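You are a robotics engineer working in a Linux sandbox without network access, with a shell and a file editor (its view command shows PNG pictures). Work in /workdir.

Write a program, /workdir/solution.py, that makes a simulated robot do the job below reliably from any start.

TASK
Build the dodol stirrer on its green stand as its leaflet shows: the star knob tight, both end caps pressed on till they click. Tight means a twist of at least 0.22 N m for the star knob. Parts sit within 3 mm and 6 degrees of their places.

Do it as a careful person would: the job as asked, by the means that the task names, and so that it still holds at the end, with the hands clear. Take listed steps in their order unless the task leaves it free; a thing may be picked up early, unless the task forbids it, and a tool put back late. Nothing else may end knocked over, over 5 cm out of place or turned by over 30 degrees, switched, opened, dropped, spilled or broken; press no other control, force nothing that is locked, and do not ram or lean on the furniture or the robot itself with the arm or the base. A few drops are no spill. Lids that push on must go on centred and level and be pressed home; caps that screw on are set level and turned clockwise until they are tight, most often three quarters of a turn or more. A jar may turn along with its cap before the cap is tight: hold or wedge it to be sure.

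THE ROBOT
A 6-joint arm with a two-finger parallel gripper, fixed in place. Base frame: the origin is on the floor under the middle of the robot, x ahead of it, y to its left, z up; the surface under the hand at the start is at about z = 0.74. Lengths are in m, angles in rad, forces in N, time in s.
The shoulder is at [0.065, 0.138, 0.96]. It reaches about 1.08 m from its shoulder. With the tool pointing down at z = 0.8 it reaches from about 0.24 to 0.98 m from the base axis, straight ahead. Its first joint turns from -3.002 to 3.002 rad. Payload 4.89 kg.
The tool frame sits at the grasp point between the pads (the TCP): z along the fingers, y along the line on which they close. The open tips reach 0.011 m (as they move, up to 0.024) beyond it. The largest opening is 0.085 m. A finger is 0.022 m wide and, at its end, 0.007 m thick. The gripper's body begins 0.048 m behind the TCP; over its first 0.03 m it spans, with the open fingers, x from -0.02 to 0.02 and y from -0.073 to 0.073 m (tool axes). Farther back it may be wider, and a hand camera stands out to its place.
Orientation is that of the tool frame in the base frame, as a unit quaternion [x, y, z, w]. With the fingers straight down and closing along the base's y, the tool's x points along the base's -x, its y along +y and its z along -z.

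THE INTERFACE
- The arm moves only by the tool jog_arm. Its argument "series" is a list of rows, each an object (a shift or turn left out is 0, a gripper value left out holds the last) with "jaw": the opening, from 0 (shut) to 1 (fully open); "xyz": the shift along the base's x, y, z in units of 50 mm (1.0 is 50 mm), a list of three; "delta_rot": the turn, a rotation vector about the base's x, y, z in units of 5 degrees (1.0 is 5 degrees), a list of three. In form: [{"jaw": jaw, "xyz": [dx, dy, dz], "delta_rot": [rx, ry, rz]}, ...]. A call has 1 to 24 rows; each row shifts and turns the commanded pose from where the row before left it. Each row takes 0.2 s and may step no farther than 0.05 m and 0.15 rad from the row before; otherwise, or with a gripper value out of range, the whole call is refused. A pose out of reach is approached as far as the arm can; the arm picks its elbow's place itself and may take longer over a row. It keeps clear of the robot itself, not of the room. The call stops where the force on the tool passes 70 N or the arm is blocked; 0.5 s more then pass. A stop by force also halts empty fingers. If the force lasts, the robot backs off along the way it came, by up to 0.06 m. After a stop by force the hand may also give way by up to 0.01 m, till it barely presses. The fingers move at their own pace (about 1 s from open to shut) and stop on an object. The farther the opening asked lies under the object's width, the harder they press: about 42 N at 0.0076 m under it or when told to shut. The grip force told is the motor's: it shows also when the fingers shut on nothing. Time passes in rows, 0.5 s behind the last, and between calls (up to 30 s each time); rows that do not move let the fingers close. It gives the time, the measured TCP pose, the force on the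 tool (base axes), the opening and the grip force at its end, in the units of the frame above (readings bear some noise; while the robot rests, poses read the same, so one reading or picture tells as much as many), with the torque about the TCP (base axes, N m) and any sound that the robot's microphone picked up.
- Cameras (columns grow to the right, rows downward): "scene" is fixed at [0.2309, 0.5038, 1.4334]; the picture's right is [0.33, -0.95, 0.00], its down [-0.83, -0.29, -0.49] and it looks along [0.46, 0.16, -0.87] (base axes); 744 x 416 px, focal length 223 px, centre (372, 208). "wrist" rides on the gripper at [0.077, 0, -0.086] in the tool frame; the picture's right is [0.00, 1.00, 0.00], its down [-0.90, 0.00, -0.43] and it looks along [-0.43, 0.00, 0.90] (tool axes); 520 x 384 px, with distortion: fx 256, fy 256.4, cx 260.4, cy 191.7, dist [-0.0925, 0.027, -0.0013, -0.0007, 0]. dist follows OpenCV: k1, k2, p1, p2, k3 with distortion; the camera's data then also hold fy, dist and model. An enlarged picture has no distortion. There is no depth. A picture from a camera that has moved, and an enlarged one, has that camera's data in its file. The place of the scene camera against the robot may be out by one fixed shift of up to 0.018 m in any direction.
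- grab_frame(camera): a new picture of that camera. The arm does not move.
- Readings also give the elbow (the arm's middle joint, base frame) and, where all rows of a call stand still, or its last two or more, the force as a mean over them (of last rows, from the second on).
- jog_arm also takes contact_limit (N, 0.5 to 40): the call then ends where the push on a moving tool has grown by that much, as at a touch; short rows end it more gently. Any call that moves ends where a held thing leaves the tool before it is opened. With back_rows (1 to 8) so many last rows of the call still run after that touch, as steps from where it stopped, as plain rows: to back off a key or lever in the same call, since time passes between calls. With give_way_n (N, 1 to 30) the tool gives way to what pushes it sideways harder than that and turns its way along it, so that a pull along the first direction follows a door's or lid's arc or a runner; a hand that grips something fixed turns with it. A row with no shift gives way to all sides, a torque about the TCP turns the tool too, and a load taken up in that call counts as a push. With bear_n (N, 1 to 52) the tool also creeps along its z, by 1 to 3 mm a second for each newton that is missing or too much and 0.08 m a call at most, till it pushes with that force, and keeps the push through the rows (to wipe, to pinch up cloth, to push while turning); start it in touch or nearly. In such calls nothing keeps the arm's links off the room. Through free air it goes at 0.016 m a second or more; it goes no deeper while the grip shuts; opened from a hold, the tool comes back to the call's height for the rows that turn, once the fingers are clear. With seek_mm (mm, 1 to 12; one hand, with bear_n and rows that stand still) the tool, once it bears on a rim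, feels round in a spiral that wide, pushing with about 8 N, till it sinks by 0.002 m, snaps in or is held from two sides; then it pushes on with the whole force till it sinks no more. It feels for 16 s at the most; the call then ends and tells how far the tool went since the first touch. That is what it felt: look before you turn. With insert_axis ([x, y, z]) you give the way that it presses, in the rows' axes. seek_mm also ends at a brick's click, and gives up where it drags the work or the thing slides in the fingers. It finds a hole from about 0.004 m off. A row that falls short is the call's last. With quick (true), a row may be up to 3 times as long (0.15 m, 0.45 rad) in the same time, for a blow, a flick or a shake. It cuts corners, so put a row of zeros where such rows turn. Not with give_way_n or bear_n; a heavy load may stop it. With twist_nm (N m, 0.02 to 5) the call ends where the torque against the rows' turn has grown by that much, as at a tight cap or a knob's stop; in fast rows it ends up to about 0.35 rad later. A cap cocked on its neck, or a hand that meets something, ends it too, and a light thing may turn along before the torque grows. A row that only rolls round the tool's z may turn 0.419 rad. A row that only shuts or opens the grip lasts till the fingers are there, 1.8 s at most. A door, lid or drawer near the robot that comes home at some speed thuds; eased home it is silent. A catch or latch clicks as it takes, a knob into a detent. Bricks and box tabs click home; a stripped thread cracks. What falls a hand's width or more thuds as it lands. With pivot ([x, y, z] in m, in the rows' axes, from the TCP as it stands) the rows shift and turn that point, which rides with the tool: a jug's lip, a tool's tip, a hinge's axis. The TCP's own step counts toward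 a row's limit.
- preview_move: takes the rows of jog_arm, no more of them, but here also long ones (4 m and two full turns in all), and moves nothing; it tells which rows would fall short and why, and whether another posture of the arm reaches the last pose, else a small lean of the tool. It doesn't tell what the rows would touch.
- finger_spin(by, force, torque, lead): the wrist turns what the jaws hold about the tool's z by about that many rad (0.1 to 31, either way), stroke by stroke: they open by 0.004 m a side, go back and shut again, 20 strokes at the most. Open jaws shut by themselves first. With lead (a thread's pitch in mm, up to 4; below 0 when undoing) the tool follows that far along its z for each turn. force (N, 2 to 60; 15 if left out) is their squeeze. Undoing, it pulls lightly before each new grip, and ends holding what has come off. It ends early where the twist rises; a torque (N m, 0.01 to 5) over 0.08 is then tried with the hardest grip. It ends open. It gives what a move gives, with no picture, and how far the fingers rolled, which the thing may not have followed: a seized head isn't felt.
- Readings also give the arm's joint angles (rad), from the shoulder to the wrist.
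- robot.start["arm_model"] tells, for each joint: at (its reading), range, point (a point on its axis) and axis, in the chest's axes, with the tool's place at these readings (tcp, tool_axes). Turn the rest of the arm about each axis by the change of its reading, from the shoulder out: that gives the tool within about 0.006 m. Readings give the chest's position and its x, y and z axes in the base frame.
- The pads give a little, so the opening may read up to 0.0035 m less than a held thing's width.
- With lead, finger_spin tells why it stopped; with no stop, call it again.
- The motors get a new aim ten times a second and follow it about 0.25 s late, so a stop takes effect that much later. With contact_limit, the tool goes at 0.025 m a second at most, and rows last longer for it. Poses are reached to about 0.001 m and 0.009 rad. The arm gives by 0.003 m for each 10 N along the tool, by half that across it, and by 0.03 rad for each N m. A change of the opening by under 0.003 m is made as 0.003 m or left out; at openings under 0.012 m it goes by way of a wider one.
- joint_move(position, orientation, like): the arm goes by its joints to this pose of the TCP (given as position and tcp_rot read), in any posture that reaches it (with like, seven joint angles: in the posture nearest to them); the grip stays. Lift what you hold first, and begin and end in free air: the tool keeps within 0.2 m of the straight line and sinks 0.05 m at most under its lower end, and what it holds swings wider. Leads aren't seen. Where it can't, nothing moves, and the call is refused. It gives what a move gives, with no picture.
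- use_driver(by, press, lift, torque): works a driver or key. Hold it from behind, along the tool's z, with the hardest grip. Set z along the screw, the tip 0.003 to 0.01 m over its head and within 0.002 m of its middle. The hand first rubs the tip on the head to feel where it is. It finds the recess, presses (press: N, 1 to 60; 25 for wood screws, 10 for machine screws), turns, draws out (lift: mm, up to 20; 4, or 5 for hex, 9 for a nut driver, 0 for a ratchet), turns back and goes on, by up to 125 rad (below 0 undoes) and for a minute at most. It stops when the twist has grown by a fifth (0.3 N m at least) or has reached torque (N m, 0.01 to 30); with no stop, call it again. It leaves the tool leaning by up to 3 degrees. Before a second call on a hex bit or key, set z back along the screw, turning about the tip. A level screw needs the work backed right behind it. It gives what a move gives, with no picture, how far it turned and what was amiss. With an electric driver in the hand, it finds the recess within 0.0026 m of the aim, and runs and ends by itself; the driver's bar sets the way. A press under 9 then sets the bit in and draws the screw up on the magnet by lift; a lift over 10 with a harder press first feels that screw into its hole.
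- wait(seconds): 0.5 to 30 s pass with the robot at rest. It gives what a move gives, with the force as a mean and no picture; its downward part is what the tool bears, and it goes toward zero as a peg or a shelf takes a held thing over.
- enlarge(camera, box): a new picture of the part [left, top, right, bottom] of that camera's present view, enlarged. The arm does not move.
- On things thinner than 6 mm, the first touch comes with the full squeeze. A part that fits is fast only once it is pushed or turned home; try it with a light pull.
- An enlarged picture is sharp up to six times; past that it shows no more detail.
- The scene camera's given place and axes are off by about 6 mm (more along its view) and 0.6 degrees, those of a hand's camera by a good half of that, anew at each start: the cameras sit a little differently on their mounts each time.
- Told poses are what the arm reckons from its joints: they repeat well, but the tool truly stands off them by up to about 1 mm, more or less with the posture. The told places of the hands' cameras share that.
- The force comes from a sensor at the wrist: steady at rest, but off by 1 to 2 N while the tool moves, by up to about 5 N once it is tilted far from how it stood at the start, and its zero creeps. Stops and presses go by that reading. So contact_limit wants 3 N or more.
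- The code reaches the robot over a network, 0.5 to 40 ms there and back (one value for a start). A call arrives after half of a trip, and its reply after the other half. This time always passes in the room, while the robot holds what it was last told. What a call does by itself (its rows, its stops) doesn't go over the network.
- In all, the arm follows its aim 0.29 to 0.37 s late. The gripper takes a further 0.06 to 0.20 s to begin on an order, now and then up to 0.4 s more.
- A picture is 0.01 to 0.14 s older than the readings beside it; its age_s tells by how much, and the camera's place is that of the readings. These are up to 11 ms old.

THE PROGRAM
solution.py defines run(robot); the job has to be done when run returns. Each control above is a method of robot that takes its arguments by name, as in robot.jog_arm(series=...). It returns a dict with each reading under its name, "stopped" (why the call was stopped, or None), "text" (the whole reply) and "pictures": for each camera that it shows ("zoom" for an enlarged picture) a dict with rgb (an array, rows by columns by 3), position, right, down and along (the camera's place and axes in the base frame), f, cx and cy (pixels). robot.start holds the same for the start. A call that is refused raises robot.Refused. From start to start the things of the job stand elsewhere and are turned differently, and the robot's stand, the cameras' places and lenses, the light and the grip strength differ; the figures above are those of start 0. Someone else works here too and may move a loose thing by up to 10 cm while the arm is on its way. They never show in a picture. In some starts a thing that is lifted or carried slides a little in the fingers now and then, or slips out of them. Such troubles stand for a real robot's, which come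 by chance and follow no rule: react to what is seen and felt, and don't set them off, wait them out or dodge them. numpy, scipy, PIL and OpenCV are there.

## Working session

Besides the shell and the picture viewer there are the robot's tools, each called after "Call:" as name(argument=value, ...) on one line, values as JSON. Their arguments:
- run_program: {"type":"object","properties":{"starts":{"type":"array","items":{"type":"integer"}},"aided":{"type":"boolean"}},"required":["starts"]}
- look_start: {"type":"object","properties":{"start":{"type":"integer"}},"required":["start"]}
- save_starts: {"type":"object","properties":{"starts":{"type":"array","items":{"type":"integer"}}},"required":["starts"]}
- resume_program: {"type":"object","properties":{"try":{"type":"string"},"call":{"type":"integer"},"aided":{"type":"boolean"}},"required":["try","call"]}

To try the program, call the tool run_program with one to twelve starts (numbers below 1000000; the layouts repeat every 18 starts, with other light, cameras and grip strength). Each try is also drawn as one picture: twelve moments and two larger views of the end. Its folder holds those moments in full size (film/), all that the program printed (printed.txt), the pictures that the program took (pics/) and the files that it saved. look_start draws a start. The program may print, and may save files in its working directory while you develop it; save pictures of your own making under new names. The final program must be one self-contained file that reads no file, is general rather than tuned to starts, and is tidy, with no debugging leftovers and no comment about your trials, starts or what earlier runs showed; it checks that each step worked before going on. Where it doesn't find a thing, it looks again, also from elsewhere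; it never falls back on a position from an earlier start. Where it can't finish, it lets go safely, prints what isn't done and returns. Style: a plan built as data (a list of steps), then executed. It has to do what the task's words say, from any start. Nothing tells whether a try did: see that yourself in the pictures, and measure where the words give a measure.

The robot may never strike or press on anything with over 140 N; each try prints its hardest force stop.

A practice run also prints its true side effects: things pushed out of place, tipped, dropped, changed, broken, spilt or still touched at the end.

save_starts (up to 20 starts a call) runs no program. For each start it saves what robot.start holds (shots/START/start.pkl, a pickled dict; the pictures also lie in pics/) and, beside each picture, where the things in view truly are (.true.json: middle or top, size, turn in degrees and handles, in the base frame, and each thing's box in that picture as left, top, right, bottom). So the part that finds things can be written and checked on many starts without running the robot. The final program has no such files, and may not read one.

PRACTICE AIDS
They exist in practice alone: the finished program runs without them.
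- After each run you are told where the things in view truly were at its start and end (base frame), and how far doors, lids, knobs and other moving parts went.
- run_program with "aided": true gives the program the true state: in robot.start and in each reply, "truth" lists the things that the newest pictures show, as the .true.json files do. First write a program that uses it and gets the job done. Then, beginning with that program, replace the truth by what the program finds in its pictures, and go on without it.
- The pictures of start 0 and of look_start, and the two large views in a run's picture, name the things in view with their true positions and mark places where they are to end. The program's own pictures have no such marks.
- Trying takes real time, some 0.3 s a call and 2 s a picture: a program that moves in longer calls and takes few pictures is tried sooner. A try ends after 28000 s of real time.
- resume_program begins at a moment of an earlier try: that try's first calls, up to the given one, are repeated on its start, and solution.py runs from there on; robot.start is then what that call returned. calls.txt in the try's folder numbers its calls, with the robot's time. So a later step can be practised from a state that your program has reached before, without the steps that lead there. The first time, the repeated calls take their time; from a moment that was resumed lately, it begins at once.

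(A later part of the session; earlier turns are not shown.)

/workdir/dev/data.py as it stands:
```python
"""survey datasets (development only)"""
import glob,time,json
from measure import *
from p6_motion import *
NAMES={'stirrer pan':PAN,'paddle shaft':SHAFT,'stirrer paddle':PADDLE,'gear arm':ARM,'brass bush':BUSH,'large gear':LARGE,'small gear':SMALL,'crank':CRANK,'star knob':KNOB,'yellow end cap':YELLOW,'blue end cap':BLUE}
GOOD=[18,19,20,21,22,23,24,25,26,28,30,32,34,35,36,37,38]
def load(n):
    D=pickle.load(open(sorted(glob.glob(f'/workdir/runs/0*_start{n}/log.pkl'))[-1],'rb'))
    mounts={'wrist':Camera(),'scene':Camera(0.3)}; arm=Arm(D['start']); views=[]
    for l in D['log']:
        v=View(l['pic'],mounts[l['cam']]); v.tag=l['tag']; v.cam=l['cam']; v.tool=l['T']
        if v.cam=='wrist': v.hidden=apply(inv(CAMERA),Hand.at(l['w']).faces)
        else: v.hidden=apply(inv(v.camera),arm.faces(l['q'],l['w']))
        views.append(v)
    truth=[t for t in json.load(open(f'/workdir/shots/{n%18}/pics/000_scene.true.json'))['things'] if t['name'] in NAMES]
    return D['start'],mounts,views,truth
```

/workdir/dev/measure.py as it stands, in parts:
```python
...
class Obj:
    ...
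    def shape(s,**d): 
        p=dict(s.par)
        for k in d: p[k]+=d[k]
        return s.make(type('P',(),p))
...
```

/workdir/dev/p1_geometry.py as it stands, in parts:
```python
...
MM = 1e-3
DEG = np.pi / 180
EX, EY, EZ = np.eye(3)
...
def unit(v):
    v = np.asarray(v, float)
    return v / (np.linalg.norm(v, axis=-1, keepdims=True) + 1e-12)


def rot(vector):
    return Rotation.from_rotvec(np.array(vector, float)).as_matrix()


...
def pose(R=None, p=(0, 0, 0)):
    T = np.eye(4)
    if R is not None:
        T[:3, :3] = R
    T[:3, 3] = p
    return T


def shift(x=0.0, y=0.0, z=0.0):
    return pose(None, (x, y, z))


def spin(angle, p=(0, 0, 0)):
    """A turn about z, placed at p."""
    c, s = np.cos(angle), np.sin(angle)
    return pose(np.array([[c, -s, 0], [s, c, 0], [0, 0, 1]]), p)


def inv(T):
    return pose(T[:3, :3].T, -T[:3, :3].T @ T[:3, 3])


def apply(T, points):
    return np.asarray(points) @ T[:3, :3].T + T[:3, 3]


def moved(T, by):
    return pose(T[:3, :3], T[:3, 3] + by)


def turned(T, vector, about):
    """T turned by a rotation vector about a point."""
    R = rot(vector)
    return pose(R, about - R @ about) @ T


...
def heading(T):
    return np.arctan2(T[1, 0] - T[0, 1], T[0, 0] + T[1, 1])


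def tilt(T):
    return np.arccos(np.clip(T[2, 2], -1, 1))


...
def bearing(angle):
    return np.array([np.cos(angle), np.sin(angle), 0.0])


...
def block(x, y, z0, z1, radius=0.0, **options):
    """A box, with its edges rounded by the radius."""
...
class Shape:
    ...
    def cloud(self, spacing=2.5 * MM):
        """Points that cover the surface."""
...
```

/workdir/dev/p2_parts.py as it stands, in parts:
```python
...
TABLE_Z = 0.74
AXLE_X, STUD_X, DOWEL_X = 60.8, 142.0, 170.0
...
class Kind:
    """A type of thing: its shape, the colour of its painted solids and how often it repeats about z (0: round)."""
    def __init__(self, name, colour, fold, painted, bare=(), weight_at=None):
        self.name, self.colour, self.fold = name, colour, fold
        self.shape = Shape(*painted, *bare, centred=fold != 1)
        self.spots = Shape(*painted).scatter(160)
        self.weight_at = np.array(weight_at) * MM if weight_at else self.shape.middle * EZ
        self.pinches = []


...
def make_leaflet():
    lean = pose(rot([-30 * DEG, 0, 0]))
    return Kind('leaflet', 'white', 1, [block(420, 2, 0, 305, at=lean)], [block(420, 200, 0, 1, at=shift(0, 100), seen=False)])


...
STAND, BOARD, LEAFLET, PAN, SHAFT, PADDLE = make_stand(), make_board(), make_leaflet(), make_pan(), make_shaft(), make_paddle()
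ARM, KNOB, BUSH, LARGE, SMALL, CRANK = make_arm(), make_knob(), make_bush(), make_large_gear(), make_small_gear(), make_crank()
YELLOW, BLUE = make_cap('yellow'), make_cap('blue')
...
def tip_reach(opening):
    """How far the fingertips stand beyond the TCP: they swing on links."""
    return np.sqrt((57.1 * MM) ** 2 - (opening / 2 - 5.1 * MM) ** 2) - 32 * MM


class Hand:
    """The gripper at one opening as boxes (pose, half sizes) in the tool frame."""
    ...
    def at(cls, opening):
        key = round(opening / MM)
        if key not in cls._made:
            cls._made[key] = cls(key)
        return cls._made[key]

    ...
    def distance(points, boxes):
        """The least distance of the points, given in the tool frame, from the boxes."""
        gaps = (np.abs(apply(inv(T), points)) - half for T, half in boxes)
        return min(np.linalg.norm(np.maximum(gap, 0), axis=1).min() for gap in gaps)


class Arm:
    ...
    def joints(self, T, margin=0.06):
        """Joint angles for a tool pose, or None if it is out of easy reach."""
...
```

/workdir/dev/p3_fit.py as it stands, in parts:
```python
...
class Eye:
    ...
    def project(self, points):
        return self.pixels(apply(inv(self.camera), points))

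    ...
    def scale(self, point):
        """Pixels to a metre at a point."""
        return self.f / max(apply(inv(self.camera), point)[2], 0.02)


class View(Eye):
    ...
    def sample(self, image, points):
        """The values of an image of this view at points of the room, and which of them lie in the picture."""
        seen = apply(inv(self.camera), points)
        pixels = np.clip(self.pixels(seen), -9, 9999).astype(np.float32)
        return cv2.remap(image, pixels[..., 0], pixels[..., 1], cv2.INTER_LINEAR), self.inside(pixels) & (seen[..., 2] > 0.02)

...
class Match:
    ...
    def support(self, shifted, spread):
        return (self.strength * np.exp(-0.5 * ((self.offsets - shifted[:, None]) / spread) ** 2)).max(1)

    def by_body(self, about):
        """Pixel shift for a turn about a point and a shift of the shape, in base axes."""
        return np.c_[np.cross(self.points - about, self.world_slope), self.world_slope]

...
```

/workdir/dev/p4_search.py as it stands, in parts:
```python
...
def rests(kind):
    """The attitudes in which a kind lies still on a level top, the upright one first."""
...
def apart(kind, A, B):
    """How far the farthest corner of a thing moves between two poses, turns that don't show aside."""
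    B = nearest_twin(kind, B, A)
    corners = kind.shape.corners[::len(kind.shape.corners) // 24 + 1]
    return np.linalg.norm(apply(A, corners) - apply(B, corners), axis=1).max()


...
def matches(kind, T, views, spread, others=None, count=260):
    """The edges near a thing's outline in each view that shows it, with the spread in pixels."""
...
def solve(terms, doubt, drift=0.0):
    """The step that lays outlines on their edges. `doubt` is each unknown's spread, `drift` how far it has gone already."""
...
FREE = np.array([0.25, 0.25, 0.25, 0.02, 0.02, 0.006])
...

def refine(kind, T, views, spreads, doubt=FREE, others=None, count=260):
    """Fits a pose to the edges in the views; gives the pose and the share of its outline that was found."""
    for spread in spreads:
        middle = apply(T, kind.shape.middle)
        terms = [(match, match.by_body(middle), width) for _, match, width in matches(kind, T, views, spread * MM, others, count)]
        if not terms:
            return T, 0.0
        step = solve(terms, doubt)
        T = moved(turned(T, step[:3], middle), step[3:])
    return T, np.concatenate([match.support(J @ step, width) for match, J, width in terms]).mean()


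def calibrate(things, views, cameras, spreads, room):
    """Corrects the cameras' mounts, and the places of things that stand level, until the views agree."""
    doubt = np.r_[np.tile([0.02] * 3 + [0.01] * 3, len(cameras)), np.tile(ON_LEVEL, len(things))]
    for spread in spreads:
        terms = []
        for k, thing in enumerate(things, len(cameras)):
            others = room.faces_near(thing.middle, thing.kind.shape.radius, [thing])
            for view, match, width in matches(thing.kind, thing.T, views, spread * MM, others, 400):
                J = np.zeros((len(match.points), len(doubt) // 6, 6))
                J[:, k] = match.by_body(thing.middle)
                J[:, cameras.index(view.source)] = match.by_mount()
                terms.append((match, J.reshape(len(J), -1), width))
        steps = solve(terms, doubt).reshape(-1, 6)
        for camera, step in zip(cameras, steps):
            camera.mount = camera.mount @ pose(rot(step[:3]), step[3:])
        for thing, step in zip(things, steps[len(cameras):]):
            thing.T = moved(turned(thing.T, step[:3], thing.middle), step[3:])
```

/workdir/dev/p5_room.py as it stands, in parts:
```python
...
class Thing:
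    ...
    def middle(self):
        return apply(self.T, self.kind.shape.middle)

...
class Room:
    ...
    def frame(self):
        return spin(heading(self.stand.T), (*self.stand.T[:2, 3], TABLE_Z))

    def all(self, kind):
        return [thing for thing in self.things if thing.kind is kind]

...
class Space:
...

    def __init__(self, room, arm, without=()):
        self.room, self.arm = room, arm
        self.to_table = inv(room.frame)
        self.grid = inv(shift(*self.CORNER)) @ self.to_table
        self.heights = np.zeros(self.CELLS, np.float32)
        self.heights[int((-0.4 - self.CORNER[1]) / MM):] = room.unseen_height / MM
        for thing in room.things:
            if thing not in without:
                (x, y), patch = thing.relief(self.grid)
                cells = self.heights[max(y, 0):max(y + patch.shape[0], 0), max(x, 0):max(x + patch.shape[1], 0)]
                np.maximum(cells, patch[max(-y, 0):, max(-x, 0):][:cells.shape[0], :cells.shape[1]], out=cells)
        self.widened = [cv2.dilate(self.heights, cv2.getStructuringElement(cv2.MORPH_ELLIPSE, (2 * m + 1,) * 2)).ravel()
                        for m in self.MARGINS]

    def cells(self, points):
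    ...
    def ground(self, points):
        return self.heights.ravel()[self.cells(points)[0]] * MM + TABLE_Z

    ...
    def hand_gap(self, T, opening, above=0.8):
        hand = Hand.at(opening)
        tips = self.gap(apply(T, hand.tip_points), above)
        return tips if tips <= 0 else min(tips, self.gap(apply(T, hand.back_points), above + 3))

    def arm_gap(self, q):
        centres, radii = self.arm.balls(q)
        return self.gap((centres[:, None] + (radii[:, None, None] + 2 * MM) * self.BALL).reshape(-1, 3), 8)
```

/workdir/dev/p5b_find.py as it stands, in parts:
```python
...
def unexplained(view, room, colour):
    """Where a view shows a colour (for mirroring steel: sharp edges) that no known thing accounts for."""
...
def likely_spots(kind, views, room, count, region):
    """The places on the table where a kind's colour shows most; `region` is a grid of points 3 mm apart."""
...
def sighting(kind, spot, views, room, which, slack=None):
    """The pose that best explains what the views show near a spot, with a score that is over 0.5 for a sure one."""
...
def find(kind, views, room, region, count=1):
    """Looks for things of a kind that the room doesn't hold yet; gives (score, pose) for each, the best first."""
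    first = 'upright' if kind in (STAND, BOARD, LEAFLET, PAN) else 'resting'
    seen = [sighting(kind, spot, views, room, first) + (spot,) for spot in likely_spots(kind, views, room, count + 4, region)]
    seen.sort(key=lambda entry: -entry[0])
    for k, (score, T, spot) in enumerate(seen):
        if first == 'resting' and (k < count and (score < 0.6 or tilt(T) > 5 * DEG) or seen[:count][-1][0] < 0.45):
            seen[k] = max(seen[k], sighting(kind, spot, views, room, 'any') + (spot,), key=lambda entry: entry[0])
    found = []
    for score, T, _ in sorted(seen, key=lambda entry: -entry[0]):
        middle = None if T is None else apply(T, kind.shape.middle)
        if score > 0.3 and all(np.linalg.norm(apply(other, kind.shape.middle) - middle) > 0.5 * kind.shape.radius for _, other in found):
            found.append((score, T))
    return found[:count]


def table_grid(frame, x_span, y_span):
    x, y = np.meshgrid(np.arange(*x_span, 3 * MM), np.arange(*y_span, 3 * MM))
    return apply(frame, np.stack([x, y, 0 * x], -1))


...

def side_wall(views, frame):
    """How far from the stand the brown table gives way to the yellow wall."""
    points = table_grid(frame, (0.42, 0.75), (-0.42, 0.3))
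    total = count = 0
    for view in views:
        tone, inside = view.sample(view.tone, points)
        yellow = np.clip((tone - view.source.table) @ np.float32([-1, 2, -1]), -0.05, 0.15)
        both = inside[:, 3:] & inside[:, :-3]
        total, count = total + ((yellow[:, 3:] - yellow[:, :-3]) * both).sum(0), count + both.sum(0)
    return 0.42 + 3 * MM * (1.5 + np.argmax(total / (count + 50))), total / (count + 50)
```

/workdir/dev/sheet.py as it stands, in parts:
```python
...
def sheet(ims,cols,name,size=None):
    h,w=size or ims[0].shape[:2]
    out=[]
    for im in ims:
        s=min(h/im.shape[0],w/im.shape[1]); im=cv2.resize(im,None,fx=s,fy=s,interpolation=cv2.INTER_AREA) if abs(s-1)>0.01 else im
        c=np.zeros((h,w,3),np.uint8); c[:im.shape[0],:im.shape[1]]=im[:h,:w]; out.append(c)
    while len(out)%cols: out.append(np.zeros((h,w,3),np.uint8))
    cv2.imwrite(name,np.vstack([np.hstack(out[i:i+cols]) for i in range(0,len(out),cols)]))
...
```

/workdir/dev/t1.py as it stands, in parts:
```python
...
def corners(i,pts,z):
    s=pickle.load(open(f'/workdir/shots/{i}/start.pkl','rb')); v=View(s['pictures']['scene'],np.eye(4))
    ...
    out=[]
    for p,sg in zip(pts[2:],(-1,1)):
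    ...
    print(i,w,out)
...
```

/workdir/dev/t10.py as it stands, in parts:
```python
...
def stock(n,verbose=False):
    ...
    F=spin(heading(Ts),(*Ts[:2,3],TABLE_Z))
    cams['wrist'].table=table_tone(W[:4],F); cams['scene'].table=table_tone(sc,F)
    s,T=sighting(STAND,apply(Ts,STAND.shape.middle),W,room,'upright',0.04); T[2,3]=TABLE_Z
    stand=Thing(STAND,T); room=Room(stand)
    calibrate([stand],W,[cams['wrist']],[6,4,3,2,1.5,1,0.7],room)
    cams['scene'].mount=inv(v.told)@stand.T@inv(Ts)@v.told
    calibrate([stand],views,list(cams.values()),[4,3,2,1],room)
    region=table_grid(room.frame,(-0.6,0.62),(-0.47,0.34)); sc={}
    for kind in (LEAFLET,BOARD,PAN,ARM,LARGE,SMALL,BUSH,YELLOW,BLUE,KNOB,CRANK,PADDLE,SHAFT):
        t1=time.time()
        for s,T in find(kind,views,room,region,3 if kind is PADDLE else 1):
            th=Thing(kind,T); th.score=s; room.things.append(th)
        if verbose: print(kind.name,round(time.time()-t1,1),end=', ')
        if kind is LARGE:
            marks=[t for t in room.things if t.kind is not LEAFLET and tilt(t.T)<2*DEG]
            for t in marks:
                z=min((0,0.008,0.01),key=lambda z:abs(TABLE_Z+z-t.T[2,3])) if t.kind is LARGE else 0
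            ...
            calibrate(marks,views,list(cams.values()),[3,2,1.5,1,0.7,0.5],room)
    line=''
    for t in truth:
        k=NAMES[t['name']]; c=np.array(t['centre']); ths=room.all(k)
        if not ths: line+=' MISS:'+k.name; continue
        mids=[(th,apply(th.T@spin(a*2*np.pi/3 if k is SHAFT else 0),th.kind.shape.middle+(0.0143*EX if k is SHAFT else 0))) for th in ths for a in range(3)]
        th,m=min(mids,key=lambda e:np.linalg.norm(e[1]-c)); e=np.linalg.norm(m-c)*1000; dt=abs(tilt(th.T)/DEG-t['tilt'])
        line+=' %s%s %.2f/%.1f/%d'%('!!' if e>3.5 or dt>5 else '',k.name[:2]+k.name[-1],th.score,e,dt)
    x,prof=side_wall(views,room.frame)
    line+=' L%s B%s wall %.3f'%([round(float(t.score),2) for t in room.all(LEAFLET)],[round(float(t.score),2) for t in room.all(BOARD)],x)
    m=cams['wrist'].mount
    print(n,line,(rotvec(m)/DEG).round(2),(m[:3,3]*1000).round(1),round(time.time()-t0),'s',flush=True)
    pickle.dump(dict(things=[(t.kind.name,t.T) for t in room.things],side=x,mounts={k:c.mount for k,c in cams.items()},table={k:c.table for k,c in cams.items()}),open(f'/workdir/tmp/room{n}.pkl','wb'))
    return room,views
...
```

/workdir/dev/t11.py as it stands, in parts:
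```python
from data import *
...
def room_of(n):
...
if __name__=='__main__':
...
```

View /workdir/tmp/s.png

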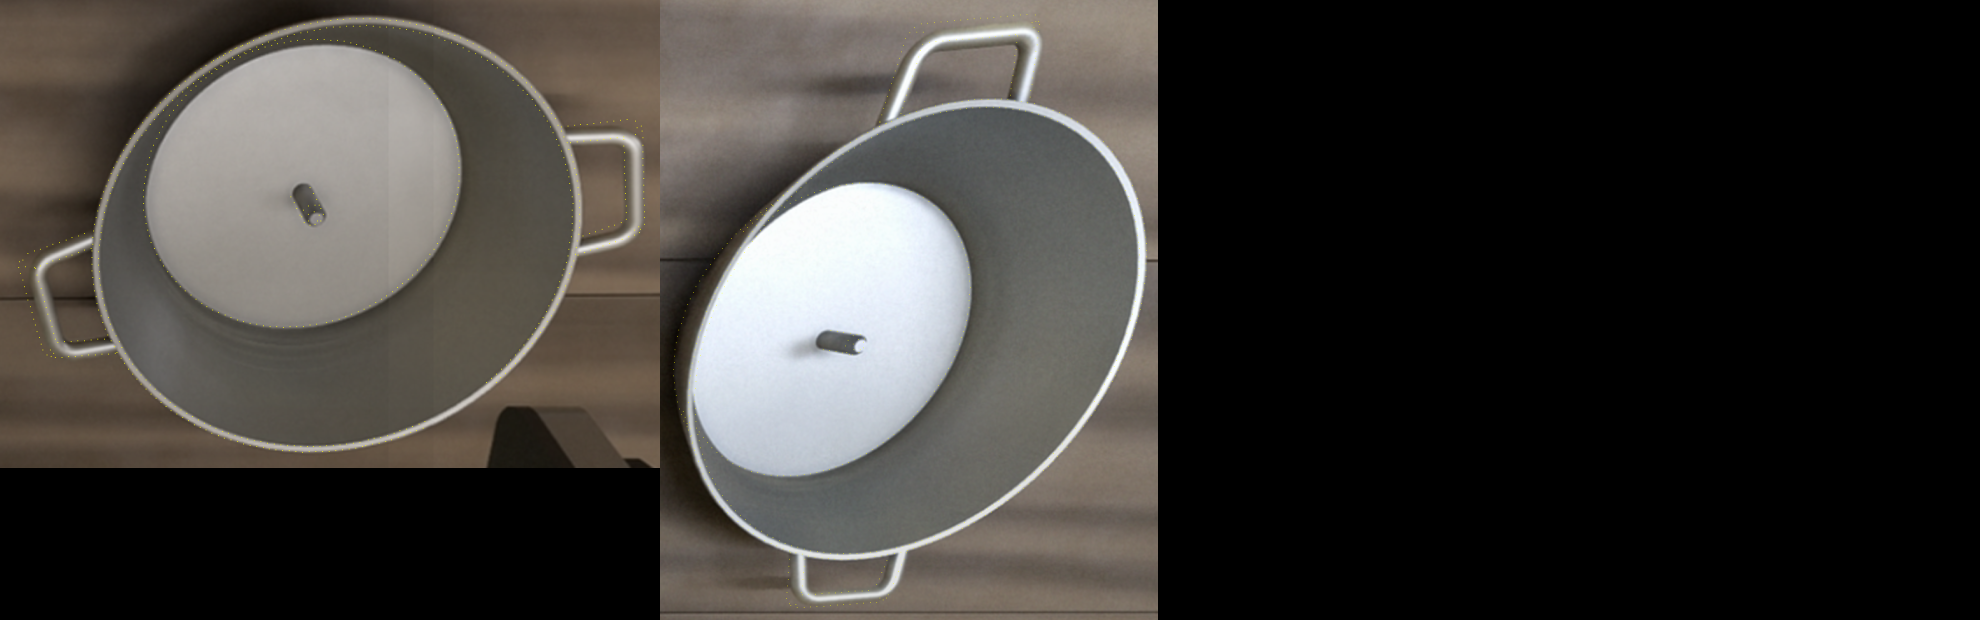

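```bash
cd /workdir; df -h . | tail -1; ls runs/010_start33 runs/010_start33/pics | head -20; head -c 900 runs/010_start33/calls.txt; echo; cat dev/xlib.py | head -64
```

```text
/dev/vda        252G  2.2G   79G   3% /
runs/010_start33:
calls.txt
film
film.png
log.pkl
pics
printed.txt
solution.py

runs/010_start33/pics:
000_scene.json
000_scene.png
000_wrist.json
000_wrist.png
001_zoom.json
001_zoom.png
003_zoom.json
003_zoom.png
004_zoom.json
004_zoom.png
1 9.7 s enlarge
2 9.8 s enlarge
3 9.8 s enlarge
4 9.8 s enlarge
5 14.5 s jog_arm
6 14.5 s enlarge
7 17.8 s jog_arm
8 17.9 s enlarge
9 21.2 s jog_arm
10 21.2 s enlarge
11 23.3 s jog_arm
12 23.3 s enlarge

"""exploration helpers (development only)"""
import numpy as np, cv2, pickle
from scipy.spatial.transform import Rotation as Rot
Z=np.array([0,0,1.])
def unit(v): v=np.asarray(v,float); return v/np.linalg.norm(v)
def pose(R=np.eye(3),p=(0,0,0)):
    T=np.eye(4); T[:3,:3]=R; T[:3,3]=p; return T
def rv(v): return Rot.from_rotvec(v).as_matrix()
def inv(T): return pose(T[:3,:3].T,-T[:3,:3].T@T[:3,3])
s_,c_=0.4303,0.9027
CAM=pose(np.array([[0,1,0],[-c_,0,-s_],[-s_,0,c_]]).T,[0.077,0,-0.086])
def ik(T):
    a=T[:3,2]; w2=T[:3,3]-0.242*a-np.array([0.06,0,0.96])
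    r=np.hypot(w2[0],w2[1])
    if r<0.2: return None
    q1=np.arctan2(w2[1],w2[0])-np.arcsin(0.134/r)
    u=np.array([np.cos(q1),np.sin(q1),0]); v=np.array([-u[1],u[0],0])
    w=np.cross(a,v)
    if np.linalg.norm(w)<0.2: return None
    w=unit(w); q6=np.arccos(a@v)
    phi=np.arctan2(-w[2],w@u)
    p=w2-0.1*w; x,z=p@u,p[2]; d=np.hypot(x,z)
    c=(d*d-0.425**2-0.392**2)/(2*0.425*0.392)
    if abs(c)>1: return None
    q4=np.arccos(c); q2=np.arctan2(x,z)-np.arctan2(0.392*np.sin(q4),0.425+0.392*np.cos(q4))
    q5=q2+q4-phi
    q7=np.arctan2(np.cross(-w,T[:3,0])@a,-w@T[:3,0])
    if q4>2.8 or q4<0.15 or abs(q7)>3.0 or q5<-1.1 or q5>4.7: return None
    return np.array([q1,q2,0,q4,q5,q6,q7])
class X:
    def __init__(s,robot):
        s.r=robot; s.last=robot.start; s.log=[]; s.truth={}
    def T(s): return pose(Rot.from_quat(s.last['tcp_rot']).as_matrix(),s.last['position'])
    def jm(s,T):
        q=ik(T)
        if q is None: print('no ik'); return False
        try: s.last=s.r.joint_move(position=T[:3,3].tolist(),orientation=Rot.from_matrix(T[:3,:3]).as_quat().tolist(),like=q.tolist())
        except s.r.Refused as e: print('refused',e); return False
        if s.last['stopped']: print('stopped',s.last['stopped'])
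        return True
    def line(s,T,step=0.045,jaw=None,**kw):
        T0=s.T(); d=T[:3,3]-T0[:3,3]; w=Rot.from_matrix(T[:3,:3]@T0[:3,:3].T).as_rotvec()
        n=int(max(1,np.ceil(np.linalg.norm(d)/step),np.ceil(np.linalg.norm(w)/0.14)))
        row={'xyz':(d/n/0.05).tolist(),'delta_rot':(np.degrees(w)/n/5).tolist()}
        if jaw is not None: row['jaw']=jaw/0.085
        while n>0:
            s.last=s.r.jog_arm(series=[row]*min(n,24),**kw); n-=24
            if s.last['stopped']: print('stopped',s.last['stopped']); break
        return s.last
    def jaw(s,w):
        s.last=s.r.jog_arm(series=[{'jaw':w/0.085}]); return s.last
    def campose(s,P,az,el,D):
        """camera looks at P from azimuth az / elevation el, fingers above the view"""
        along=-np.array([np.cos(el)*np.cos(az),np.cos(el)*np.sin(az),np.sin(el)])
        right=np.array([np.sin(az),-np.cos(az),0])
        return pose(np.array([right,np.cross(along,right),along]).T,np.asarray(P)-D*along)
    def zoom(s,P,rad,tag,cam='wrist'):
        if cam=='wrist': C=s.T()@CAM; f,cx,cy=256,260,192; asp=520/384
        else:
            p=s.scene; C=pose(np.array([p['right'],p['down'],p['along']]).T,p['position']); f,cx,cy=p['f'],p['cx'],p['cy']; asp=744/416
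        q=inv(C)@np.r_[P,1]; u,v=f*q[0]/q[2]+cx,f*q[1]/q[2]+cy; h=max(f*rad/q[2],32); w=h*asp
        r=s.r.enlarge(camera=cam,box=[max(0,int(u-w)),max(0,int(v-h)),min(2*int(cx),int(u+w)),min(2*int(cy),int(v+h))])
        s.log.append(dict(tag=tag,cam=cam,pic=r['pictures']['zoom'],T=s.T(),q=s.last['joint angles'],w=s.last['grip_width'],truth=r.get('truth')))
    def save(s,name='log.pkl'): pickle.dump(s.log,open(name,'wb'))
```

```bash
cd /workdir/dev; python - <<'E'
import re
def sub(f,a,b):
    s=open(f).read(); assert a in s,(f,a); open(f,'w').write(s.replace(a,b))
s=open('p4_search.py').read()
a=s.index('def refine('); b=s.index('def calibrate(')
s=s[:a]+'''def refine(kind, T, views, spreads, doubt=FREE, others=None, count=260, frame=None):
    """Fits a pose to the edges in the views; gives the pose and the share of its outline that was found.

    `doubt` tells how far it may turn about and shift along the axes of `frame`, by default the base's axes at its middle.
    """
    about = apply(T, kind.shape.middle) if frame is None else frame[:3, 3]
    axes = np.eye(6) if frame is None else np.kron(np.eye(2), frame[:3, :3])
    drift = np.zeros(6)
    for spread in spreads:
        terms = [(match, match.by_body(about) @ axes, width) for _, match, width in matches(kind, T, views, spread * MM, others, count)]
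        if not terms:
            return T, 0.0
        step = solve(terms, doubt, drift)
        turn, way = (axes @ step).reshape(2, 3)
        T, about, drift = moved(turned(T, turn, about), way), about + way, drift + step
    return T, np.concatenate([match.support(J @ step, width) for match, J, width in terms]).mean()


'''+s[b:]
open('p4_search.py','w').write(s)
sub('p2_parts.py','''    lean = pose(rot([-30 * DEG, 0, 0]))
    return Kind('leaflet', 'white', 1, [block(420, 2, 0, 305, at=lean)], [block(420, 200, 0, 1, at=shift(0, 100), seen=False)])''',
'''    lean = pose(rot([-29.5 * DEG, 0, 0]))
    return Kind('leaflet', 'white', 1, [block(424, 2, 0, 304, at=lean)], [block(424, 45, 0, 264, at=shift(0, 173))])''')
s=open('p5b_find.py').read()
a=s.index('def side_wall(')
s=s[:a]+'''def table_edge(views, frame, span, strip):
    """How far along a frame's x the brown table gives way to the yellow wall."""
    points = table_grid(frame, span, strip)
    total = count = 0
    for view in views:
        tone, inside = view.sample(view.tone, points)
        yellow = np.clip((tone - view.source.table) @ np.float32([-1, 2, -1]), -0.05, 0.15)
        both = inside[:, 3:] & inside[:, :-3]
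        total, count = total + ((yellow[:, 3:] - yellow[:, :-3]) * both).sum(0), count + both.sum(0)
    return span[0] + 3 * MM * (1.5 + np.argmax(total / (count + 50)))


def find_leaflet(views, frame):
    """The pose behind the stand at which the card's rim is whiter than what lies just outside it."""
    low, high = LEAFLET.shape.corners[:, 0].max(), rot([-29.5 * DEG, 0, 0]) @ EZ
    rim = lambda out: np.r_[np.linspace(-low * EX, low * EX, 16) - out * high,
                            np.concatenate([np.linspace(0.02 * high, 0.28 * high, 10) + side * (low + out) * EX for side in (-1, 1)])]
    places = table_grid(frame, (-0.25, 0.2), (0.1, 0.22)).reshape(-1, 1, 3)
    best = -np.inf, None
    for turn in heading(frame) + np.arange(-8, 9) * DEG:
        score = 0
        for view in views:
            blue = view.tone[..., 2]
            (inner, seen), (outer, too) = (view.sample(blue, places + apply(spin(turn), rim(out))) for out in (-4 * MM, 4 * MM))
            score = score + (np.clip(inner - outer, -0.3, 0.5) * seen * too).sum(1)
        best = max(best, (score.max(), spin(turn, places[score.argmax(), 0])), key=lambda entry: entry[0])
    return best[1]
'''
s=s.replace("kind in (STAND, BOARD, LEAFLET, PAN)","kind in (STAND, BOARD, PAN)")
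open('p5b_find.py','w').write(s)
sub('t10.py',"    for kind in (LEAFLET,BOARD","    room.things.append(Thing(LEAFLET,find_leaflet(views[:5],room.frame))); L=inv(room.frame)@room.things[-1].T\n    for kind in (BOARD")
sub('t10.py',"x,prof=side_wall(views,room.frame)","x=table_edge(views[:5],room.frame,(0.42,0.75),(-0.42,0.3)); y=table_edge(views[:5],room.frame@spin(np.pi/2),(0.22,0.5),(-0.5,-0.28))")
sub('t10.py',"wall %.3f'%([round(float(t.score),2) for t in room.all(LEAFLET)],","wall %.3f %.3f'%(np.r_[L[:2,3]*1000,heading(L)/DEG].round(),")
sub('t10.py',"room.all(BOARD)],x)","room.all(BOARD)],x,y)")
E
(timeout 560 python t10.py 19 20 21 23 24 > ../tmp/a.txt 2>&1 &) ; timeout 560 python t10.py 18 28 38 22 25 > ../tmp/b.txt 2>&1; sleep 20; cat ../tmp/a.txt ../tmp/b.txt
```

```text
19  pan 0.43/0.5/0 pat 0.60/2.7/0 pae 0.66/2.2/2 pae 0.71/1.6/0 pae 0.72/1.5/0 gem 0.62/1.1/0 brh 0.74/1.9/1 lar 0.33/1.2/0 smr 0.50/1.6/0 crk 0.65/1.2/0 stb 0.71/2.1/1 yep 0.87/2.5/4 blp 0.70/1.8/2 L[-118.  139.   -1.] B[0.53] wall 0.578 0.351 [-0.33  0.18 -0.25] [-0.9 -4.7  6.1] 49 s
20  pan 0.58/2.6/0 pat 0.65/1.9/0 pae 0.72/1.1/2 pae 0.63/1.7/0 pae 0.73/1.1/1 gem 0.85/1.1/0 brh 0.80/1.2/1 lar 0.65/1.0/0 smr 0.58/1.2/0 MISS:crank stb 0.67/0.7/2 yep 0.78/1.4/1 blp 0.80/1.5/0 L[-16. 139.   0.] B[0.73] wall 0.578 0.351 [ 0.07 -0.2  -0.22] [ 1.8 -3.9 -2.6] 45 s
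21  pan 0.49/1.2/0 pat 0.60/1.2/0 pae 0.67/0.8/0 pae 0.74/0.3/0 pae 0.77/1.2/0 gem 0.86/1.0/0 brh 0.70/1.5/1 lar 0.64/1.4/0 smr 0.73/0.7/0 crk 0.71/0.4/0 stb 0.76/0.8/1 yep 0.82/1.5/0 blp 0.82/0.8/0 L[-58. 127.  -2.] B[0.69] wall 0.578 0.351 [ 0.16  0.01 -0.49] [-0.5  3.1 -5.4] 37 s
23  pan 0.56/0.3/0 pat 0.58/1.6/0 pae 0.75/0.7/0 pae 0.76/1.1/2 gem 0.79/0.2/0 brh 0.82/1.1/1 lar 0.48/1.7/0 smr 0.59/1.5/0 crk 0.70/0.7/0 stb 0.74/1.6/4 yep 0.62/1.5/0 !!blp 0.79/8.3/4 L[-16. 139.   0.] B[0.67] wall 0.575 0.351 [-0.23  0.21 -0.13] [-1.7  0.4  2.3] 36 s
24  pan 0.53/0.2/0 pat 0.56/1.9/0 pae 0.65/0.6/0 pae 0.72/1.3/0 pae 0.75/1.0/0 gem 0.77/2.0/0 brh 0.81/0.9/0 lar 0.52/0.6/0 smr 0.55/1.3/0 crk 0.69/1.8/0 stb 0.78/1.1/2 yep 0.72/1.5/1 blp 0.80/1.0/0 L[-46. 136.   0.] B[0.65] wall 0.578 0.351 [ 0.05 -0.03 -0.08] [  1.7   2.2 -10.2] 36 s
18  pan 0.55/0.6/0 pat 0.58/3.0/0 pae 0.63/1.6/1 pae 0.67/1.0/0 pae 0.64/2.4/2 gem 0.78/0.8/0 brh 0.68/1.8/0 lar 0.60/1.8/0 smr 0.63/1.1/0 crk 0.65/1.9/0 stb 0.74/1.7/4 yep 0.78/2.4/1 blp 0.69/1.0/2 L[-34. 124.  -1.] B[0.69] wall 0.575 0.351 [ 0.13 -0.23 -0.07] [-5.   1.1  0.3] 47 s
28  pan 0.53/2.0/0 !!pat 0.41/3.8/0 pae 0.73/1.3/0 pae 0.75/1.2/0 pae 0.79/1.1/1 gem 0.86/1.3/0 brh 0.83/1.5/0 lar 0.56/0.5/0 smr 0.68/1.2/0 crk 0.78/1.2/0 stb 0.71/1.0/1 yep 0.84/0.9/0 blp 0.70/1.4/2 L[-16. 139.   0.] B[0.74] wall 0.578 0.351 [ 0.23 -0.1  -0.08] [-0.5 -5.1 12.7] 39 s
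38  pan 0.54/1.1/0 pat 0.63/2.2/0 pae 0.73/0.4/2 pae 0.63/1.2/0 pae 0.69/0.7/2 gem 0.83/0.1/0 brh 0.78/0.4/1 lar 0.61/0.5/0 smr 0.53/0.5/0 MISS:crank stb 0.61/0.7/2 yep 0.78/0.7/0 blp 0.77/0.6/0 L[-16. 139.   0.] B[0.72] wall 0.578 0.351 [ 0.38  0.14 -0.11] [-0.2 -3.  -6. ] 42 s
22  pan 0.46/2.4/0 pat 0.69/2.5/0 pae 0.70/1.0/0 pae 0.72/0.8/0 !!pae 0.70/163.9/83 gem 0.75/1.4/0 brh 0.84/1.1/0 lar 0.61/1.2/0 smr 0.67/0.7/0 !!crk 0.38/374.1/66 stb 0.52/0.9/1 yep 0.81/1.1/1 blp 0.78/0.5/0 L[-16. 139.   0.] B[0.61] wall 0.578 0.351 [-0.14 -0.14  0.02] [-0.5  0.2  2.2] 43 s
25  pan 0.55/1.2/0 pat 0.54/2.4/0 pae 0.70/1.2/0 pae 0.67/1.0/1 pae 0.68/0.6/0 gem 0.84/0.3/0 brh 0.79/1.3/0 lar 0.59/2.2/0 smr 0.57/1.5/0 crk 0.65/0.9/0 stb 0.63/3.4/0 yep 0.85/1.0/0 blp 0.81/1.9/3 L[-40. 142.   1.] B[0.63] wall 0.578 0.348 [ 0.05 -0.37 -0.73] [-0.3 -0.1  7.3] 35 s
```

```bash
cd /workdir/dev; cat > t13.py <<'E'
from t11 import *
ims=[]
for n,name in ((20,'crank'),(38,'crank'),(22,'crank'),(23,'blue end cap')):
    st,cams,views,truth,room=room_of(n); c=np.array([t['centre'] for t in truth if t['name']==name][0]); k=NAMES[name]
    print(n,apply(inv(room.frame),c).round(3))
    room.things=[t for t in room.things if t.kind not in (k,SHAFT,PADDLE)]
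    region=table_grid(room.frame,(-0.6,0.62),(-0.47,0.34))
    print([ (round(np.linalg.norm(s-c)*1000)) for s in likely_spots(k,views,room,9,region)], sighting(k,c,views,room,'resting')[0])
    row=[]
    for v in views:
        p=v.project(c)
        if v.inside(p) and len(row)<3:
            r=int(0.07*v.scale(c)); x,y=p.astype(int); sl=np.s_[max(y-r,0):y+r,max(x-r,0):x+r]
            L=unexplained(v,room,k.colour)[0]
            row.append(np.hstack([v.rgb[sl][...,::-1],np.dstack([(L[sl]*255).astype(np.uint8)]*3)]))
    ims+=row+[np.zeros((10,10,3),np.uint8)]*(3-len(row))
sheet(ims,3,'/workdir/tmp/s.png',(230,460))
E
python t13.py
```

```text
20 [0.151 0.064 0.034]
[174, 209, 114, 184, 204, 120, 30, 189, 194] 0.6814270191521271
38 [0.151 0.064 0.034]
[174, 114, 209, 184, 201, 116, 30, 189, 217] 0.660711308159307
22 [ 0.503 -0.145  0.028]
[434, 454, 367, 471, 471, 30, 441, 453, 452] 0.7646608668608338
23 [ 0.521 -0.245  0.008]
[4, 21, 523] 0.7934756704570655
```

View /workdir/tmp/s.png

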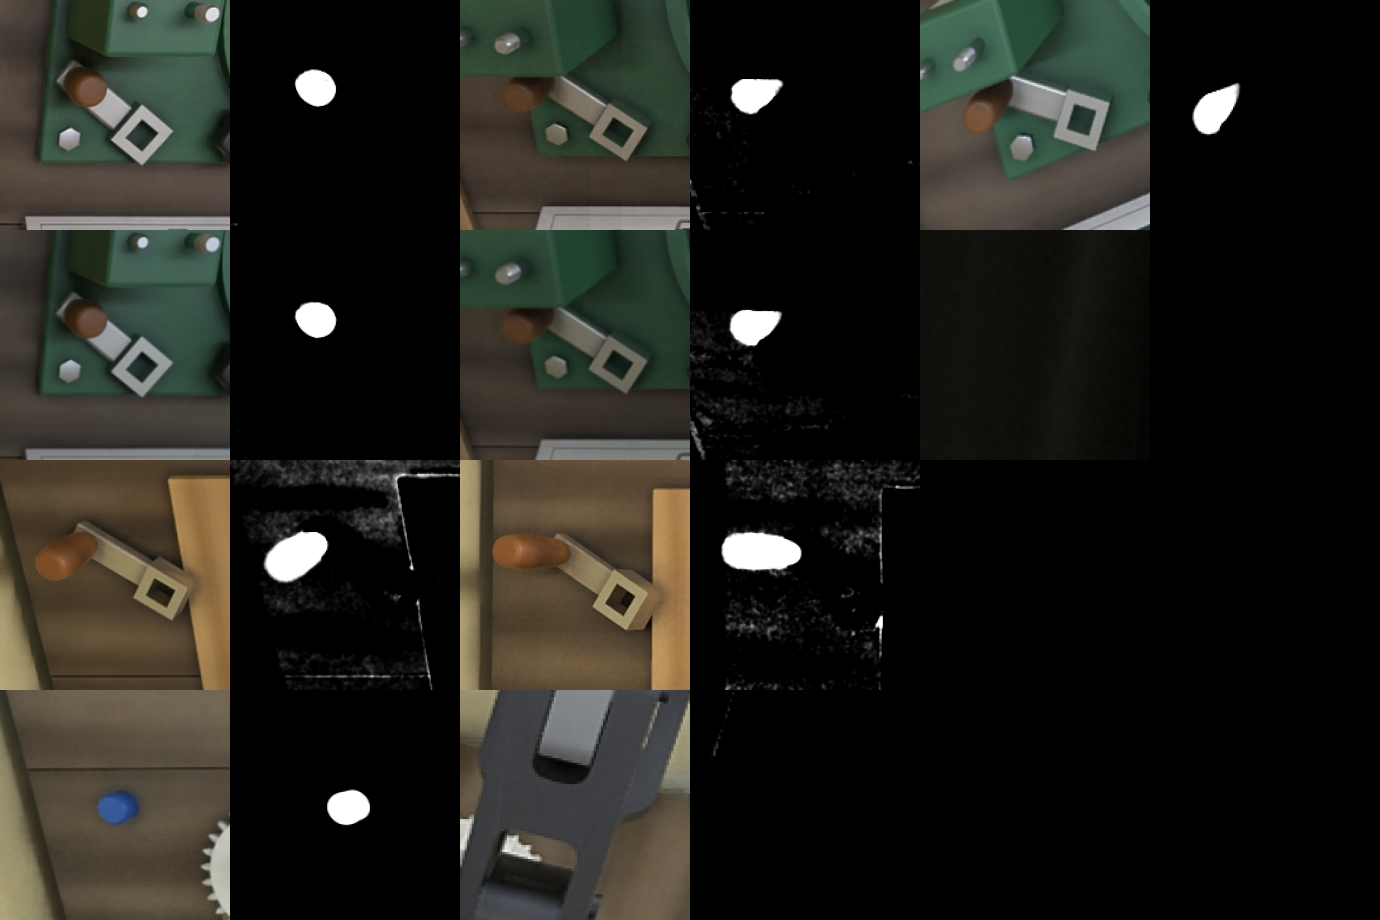

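```bash
cd /workdir/dev; python - <<'E'
def sub(f,a,b):
    s=open(f).read(); assert a in s,(f,a); open(f,'w').write(s.replace(a,b))
sub('t10.py','KNOB,CRANK,PADDLE,SHAFT','KNOB,PADDLE,CRANK,SHAFT')
sub('p2_parts.py',"        self.pinches = []\n","")
sub('p5_room.py',"""        self.widened = [cv2.dilate(self.heights, cv2.getStructuringElement(cv2.MORPH_ELLIPSE, (2 * m + 1,) * 2)).ravel()
                        for m in self.MARGINS]
""","""
    @functools.cached_property
    def widened(self):
        return [cv2.dilate(self.heights, cv2.getStructuringElement(cv2.MORPH_ELLIPSE, (2 * m + 1,) * 2)).ravel() for m in self.MARGINS]
""")
sub('p5_room.py',"    def __init__(self, room, arm, without=()):\n        self.room, self.arm = room, arm","    def __init__(self, room, arm, without=(), besides=()):\n        self.room, self.arm = room, arm")
sub('p5_room.py',"        for thing in room.things:\n            if thing not in without:","        for thing in [*room.things, *besides]:\n            if thing not in without:")
E
cat > p7_grips.py <<'E'
from p6_motion import *  # DEV


# ---------------------------------------------------------------- choosing grips

def across(middle, width, headings, depths, cost=0.0):
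    """Pinches whose closing line is level when the thing stands upright; sizes in mm, headings in degrees."""
    return [(np.array(middle) * MM, bearing(h * DEG), width * MM, depths, cost) for h in headings]


def endways(middle, width, depths, cost):
    return [(np.array(middle) * MM, EZ, width * MM, depths, cost)]


CAP_PINCHES = across((0, 0, 8.5), 18, [0], (6, 3)) + endways((0, 0, 8), 16, (6, 3), 2)
PINCHES = {
    PAN: across((0, 0, 21), 10, range(0, 180, 15), (12,)),
    SHAFT: across((0, 0, 101), 12, range(0, 360, 15), (10,)) + across((0, 0, 68), 12, range(0, 360, 15), (10,), 0.3),
    PADDLE: across((0, 0, 56), 16, [90], (6, 3)) + across((0, 0, 56), 50, [0], (10, 6, 3), 0.8) + across((0, 0, 34), 42, [0], (6, 3), 1.5),
    ARM: [pinch for x, cost in ((87, 0), (98, 0.3), (110, 1), (33, 2)) for pinch in across((x, 0, 6.5), 44, [90], (8, 4.5, 2), cost)]
    + across((AXLE_X, 0, 62), 8, range(0, 180, 30), (14,), 3) + endways((100, 0, 6.5), 13, (14,), 3),
    KNOB: across((0, 0, 21), 34.4, [30], (8, 5, 2)) + across((0, 0, 7), 20, [0, 30], (6,), 2) + endways((0, 0, 13.5), 27, (8, 4), 2),
    BUSH: across((0, 0, 18), 31.6, [0], (7, 3.5)) + endways((0, 0, 11.5), 23, (8, 4), 2),
    LARGE: across((0, 0, 16), 26.9, [0], (4.5, 2)) + endways((30, 0, 5), 10, (7,), 3),
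    SMALL: across((0, 0, 33), 24, range(0, 90, 15), (9, 4), 0.2) + across((0, 0, 51), 14.1, [0], (5.5,)),
    CRANK: across((0, 0, 7), 26.9, [90], (5, 2.5)) + across((28, 0, 4), 17.8, [90], (6, 2.7), 1.5)
    + across((54.2, 0, 34), 20.6, range(0, 180, 30), (10,), 3),
    YELLOW: CAP_PINCHES, BLUE: CAP_PINCHES,
}


class Grip:
    """A way to hold a kind: the tool's pose in the thing's frame, the width between the pads and what speaks against it."""

    def __init__(self, kind, T, width, cost):
        self.kind, self.T, self.width, self.cost = kind, T, width, cost
        self.slant = np.arccos(np.clip(-T[2, 2], -1, 1))

    def clear(self, opening, back=np.zeros(3)):
        """Whether the hand, drawn back by a shift in the thing's frame, keeps off the thing."""
        points = apply(inv(moved(self.T, back)), self.kind.shape.cloud(max(1.5 * MM, self.kind.shape.radius / 40)))
        return Hand.distance(points, Hand.at(opening).boxes) > 0.8 * MM

    @functools.cached_property
    def fits(self):
        return self.clear(self.width + 3 * MM) and self.clear(self.width + 9 * MM)


@functools.cache
def grips(kind):
    found = []
    for middle, axis, width, depths, cost in PINCHES[kind]:
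        down = -EZ if abs(axis[2]) < 0.5 else EX
        angles = np.arange(-24, 24) * 7.5 * DEG if abs(axis[2]) < 0.5 or kind.fold else [0]
        signs = (1,) if abs(axis[2]) < 0.5 and kind.fold % 2 == 0 and kind is not SHAFT else (1, -1)
        for angle, sign, depth in itertools.product(angles, signs, depths):
            y, z = sign * axis, rot(angle * axis) @ down
            T = pose(np.array([np.cross(y, z), y, z]).T, middle + z * (depth * MM - tip_reach(width)))
            found.append(Grip(kind, T, width, cost + 0.15 * (depths[0] - depth)))
    return found


def twins(kind, T):
    """The poses that put a thing in the same place. The shaft's square tells its three arms apart."""
    if kind.fold == 0 and tilt(T) > 2 * DEG:
        T = T @ spin(np.arctan2(T[2, 1], T[2, 0]))
    count = 1 if kind is SHAFT else kind.fold or 24
    return [T @ spin(2 * np.pi * k / count) for k in range(count)]


def way_out(tool):
    """The steepest direction in which the pads slide off what they hold."""
    return unit(EZ - tool[2, 1] * tool[:3, 1])


def strain(space, tool, width):
    """What speaks against closing or opening the hand at a pose; infinite where it can't be done."""
    lean, slope = np.arccos(np.clip(-tool[2, 2], -1, 1)), abs(tool[2, 1])
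    if lean > 70 * DEG or slope > 0.65:
        return np.inf
    gap = space.hand_gap(tool, width + 8 * MM)
    if gap >= 1:
        gap = min(gap, space.hand_gap(tool, width))
    if gap >= 1 and slope > 0.05:
        gap = min(gap, space.hand_gap(moved(tool, 25 * MM * way_out(tool)), width + 8 * MM))
    if gap < 1:
        return np.inf
    low, high = space.arm.joints(tool), space.arm.joints(moved(tool, 0.09 * EZ))
    room = 0 if low is None or high is None else min(space.arm_gap(low), space.arm_gap(high))
    if room < 2:
        return np.inf
    return 2.5 / gap + 4 / room - 0.5 + 0.5 * (lean / (45 * DEG)) ** 2 + 2 * slope ** 2 + 0.004 * low[5] ** 4 + 0.1 / high[2] ** 2


class Place:
    """A pose in which a thing may be taken or left, with what each grip costs there."""

    def __init__(self, kind, T, space, cost=0.0, slant_cost=0.0, upright_only=False):
        self.kind, self.T, self.space = kind, T, space
        self.cost, self.slant_cost, self.upright_only = cost, slant_cost, upright_only
        self.twins = np.array(twins(kind, T))
        self.known = {}

    def hold(self, grip):
        """The cost of a grip here, and the twin of the thing's pose that it goes with."""
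        if grip not in self.known:
            self.known[grip] = min(self._options(grip), key=lambda option: option[0], default=(np.inf, None))
        return self.known[grip]

    def _options(self, grip):
        tools = self.twins @ grip.T
        likely = (tools[:, 2, 2] < -0.34) & (np.abs(tools[:, 2, 1]) < 0.65)
        if not likely.any() or self.upright_only and grip.slant > 6 * DEG or not grip.fits:
            return
        for T, tool in zip(self.twins[likely], tools[likely]):
            cost = strain(self.space, tool, grip.width)
            back = T[:3, :3].T @ way_out(tool)
            if cost < np.inf and (grip.slant < DEG and tilt(T) < DEG or
                                  all(grip.clear(grip.width + 8 * MM, k * MM * back) for k in (8, 20, 40))):
                yield cost + self.slant_cost * (grip.slant / (45 * DEG)) ** 2, T


def hop(start, end, limit=np.inf):
    """The cheapest grip that serves at two places: (cost, grip)."""
    best = limit, None
    for grip in sorted(grips(start.kind), key=lambda grip: grip.cost + (grip.slant / (90 * DEG)) ** 2):
        cost = grip.cost + end.cost
        for place in (start, end):
            cost += place.hold(grip)[0] if cost < best[0] else 0
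        if cost < best[0]:
            best = cost, grip
    return best if best[1] else (np.inf, None)


def free_spots(space, room, radius, count):
    """Places on the bare table with the most room round them and within easy reach."""
    points = table_grid(room.frame, (-0.45, room.side - 0.02), (room.front, 0.1))
    bare = np.pad(space.ground(points.reshape(-1, 3)).reshape(points.shape[:2]) < TABLE_Z + 0.5 * MM, 1)
    around = 3 * MM * cv2.distanceTransform(bare.astype(np.uint8), cv2.DIST_L2, 5)[1:-1, 1:-1]
    reach = np.linalg.norm((points - space.arm.base)[..., :2], axis=-1)
    merit = np.minimum(around - radius, 0.09) - 0.3 * np.maximum(np.abs(reach - 0.58) - 0.08, 0)
    merit -= 0.04 * np.linalg.norm(points - room.frame[:3, 3], axis=-1)
    merit[around < radius + 15 * MM] = -np.inf
    spots = []
    while len(spots) < count and merit.max() > -np.inf:
        spots.append(points.reshape(-1, 3)[merit.argmax()])
        merit[np.linalg.norm(points - spots[-1], axis=-1) < 0.15] = -np.inf
    return spots


def resting_places(kind, space, spots, lying):
    """Places where a thing may wait on the table, upright or lying."""
    places = []
    for R in rests(kind):
        upright = R[2, 2] > 0.99
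        if upright != lying and R[2, 2] > -0.7:
            count = 12 if lying else 1 if kind.fold in (0, 6) else 4
            period = 2 * np.pi / (1 if lying or kind is SHAFT else kind.fold or 1)
            for (rank, spot), k in itertools.product(enumerate(spots), range(count)):
                turn = spin(k * period / count)[:3, :3] @ R
                T = pose(turn, spot - turn @ kind.shape.middle)
                T[2, 3] += TABLE_Z - apply(T, kind.shape.corners)[:, 2].min()
                places.append(Place(kind, T, space, 0.2 * rank))
    return places


def way_to(start, goal, stages, toll):
    """The first hop on the cheapest way to a goal: (cost, grip, place).

    `stages` makes the lists of places to change grip at, the better sort first; each change costs the toll.
    """
    best = *hop(start, goal), goal
    onward = {}
    for stage in stages:
        if best[0] < toll + 2.5 + 2 * bool(onward):
            break
        earlier = sorted(onward, key=onward.get)[:3]
        for place in stage():
            first, grip = hop(start, place, best[0] - toll)
            if grip or not earlier:
                rest = min([hop(place, goal)[0]] + [toll + hop(place, other, 9)[0] + onward[other] for other in earlier])
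                if rest < np.inf and not earlier:
                    onward[place] = rest
                if first + toll + rest < best[0]:
                    best = first + toll + rest, grip, place
    return best
E
(timeout 560 python t10.py 18 19 20 21 22 23 24 25 26 > ../tmp/a.txt 2>&1 &) ; timeout 560 python t10.py 28 30 32 34 35 36 37 38 > ../tmp/b.txt 2>&1; sleep 40; cat ../tmp/a.txt ../tmp/b.txt | grep -E '!!|MISS' 
```

```text
23  pan 0.56/0.3/0 pat 0.58/1.6/0 pae 0.75/0.7/0 pae 0.76/1.1/2 gem 0.79/0.2/0 brh 0.82/1.1/1 lar 0.48/1.7/0 smr 0.59/1.5/0 crk 0.70/0.7/0 stb 0.74/1.6/4 yep 0.62/1.5/0 !!blp 0.79/8.3/4 L[-16. 139.   0.] B[0.67] wall 0.575 0.351 [-0.23  0.21 -0.13] [-1.7  0.4  2.3] 30 s
28  pan 0.53/2.0/0 !!pat 0.41/3.8/0 pae 0.73/1.3/0 pae 0.75/1.2/0 pae 0.79/1.1/1 gem 0.86/1.3/0 brh 0.83/1.5/0 lar 0.56/0.5/0 smr 0.68/1.2/0 crk 0.78/1.2/0 stb 0.71/1.0/1 yep 0.84/0.9/0 blp 0.70/1.4/2 L[-16. 139.   0.] B[0.74] wall 0.578 0.351 [ 0.23 -0.1  -0.08] [-0.5 -5.1 12.7] 53 s
37  pan 0.51/0.9/0 !!pat 0.74/628.4/109 pae 0.68/0.9/1 pae 0.72/0.8/0 pae 0.73/1.0/0 gem 0.75/0.3/0 brh 0.85/0.8/1 lar 0.55/1.2/0 smr 0.67/1.2/0 crk 0.70/0.9/0 stb 0.74/1.8/2 yep 0.83/1.6/0 blp 0.74/1.7/0 L[-118.  139.   -1.] B[0.55] wall 0.578 0.351 [ 0.01 -0.01  0.44] [2.8 0.6 8.2] 29 s
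```

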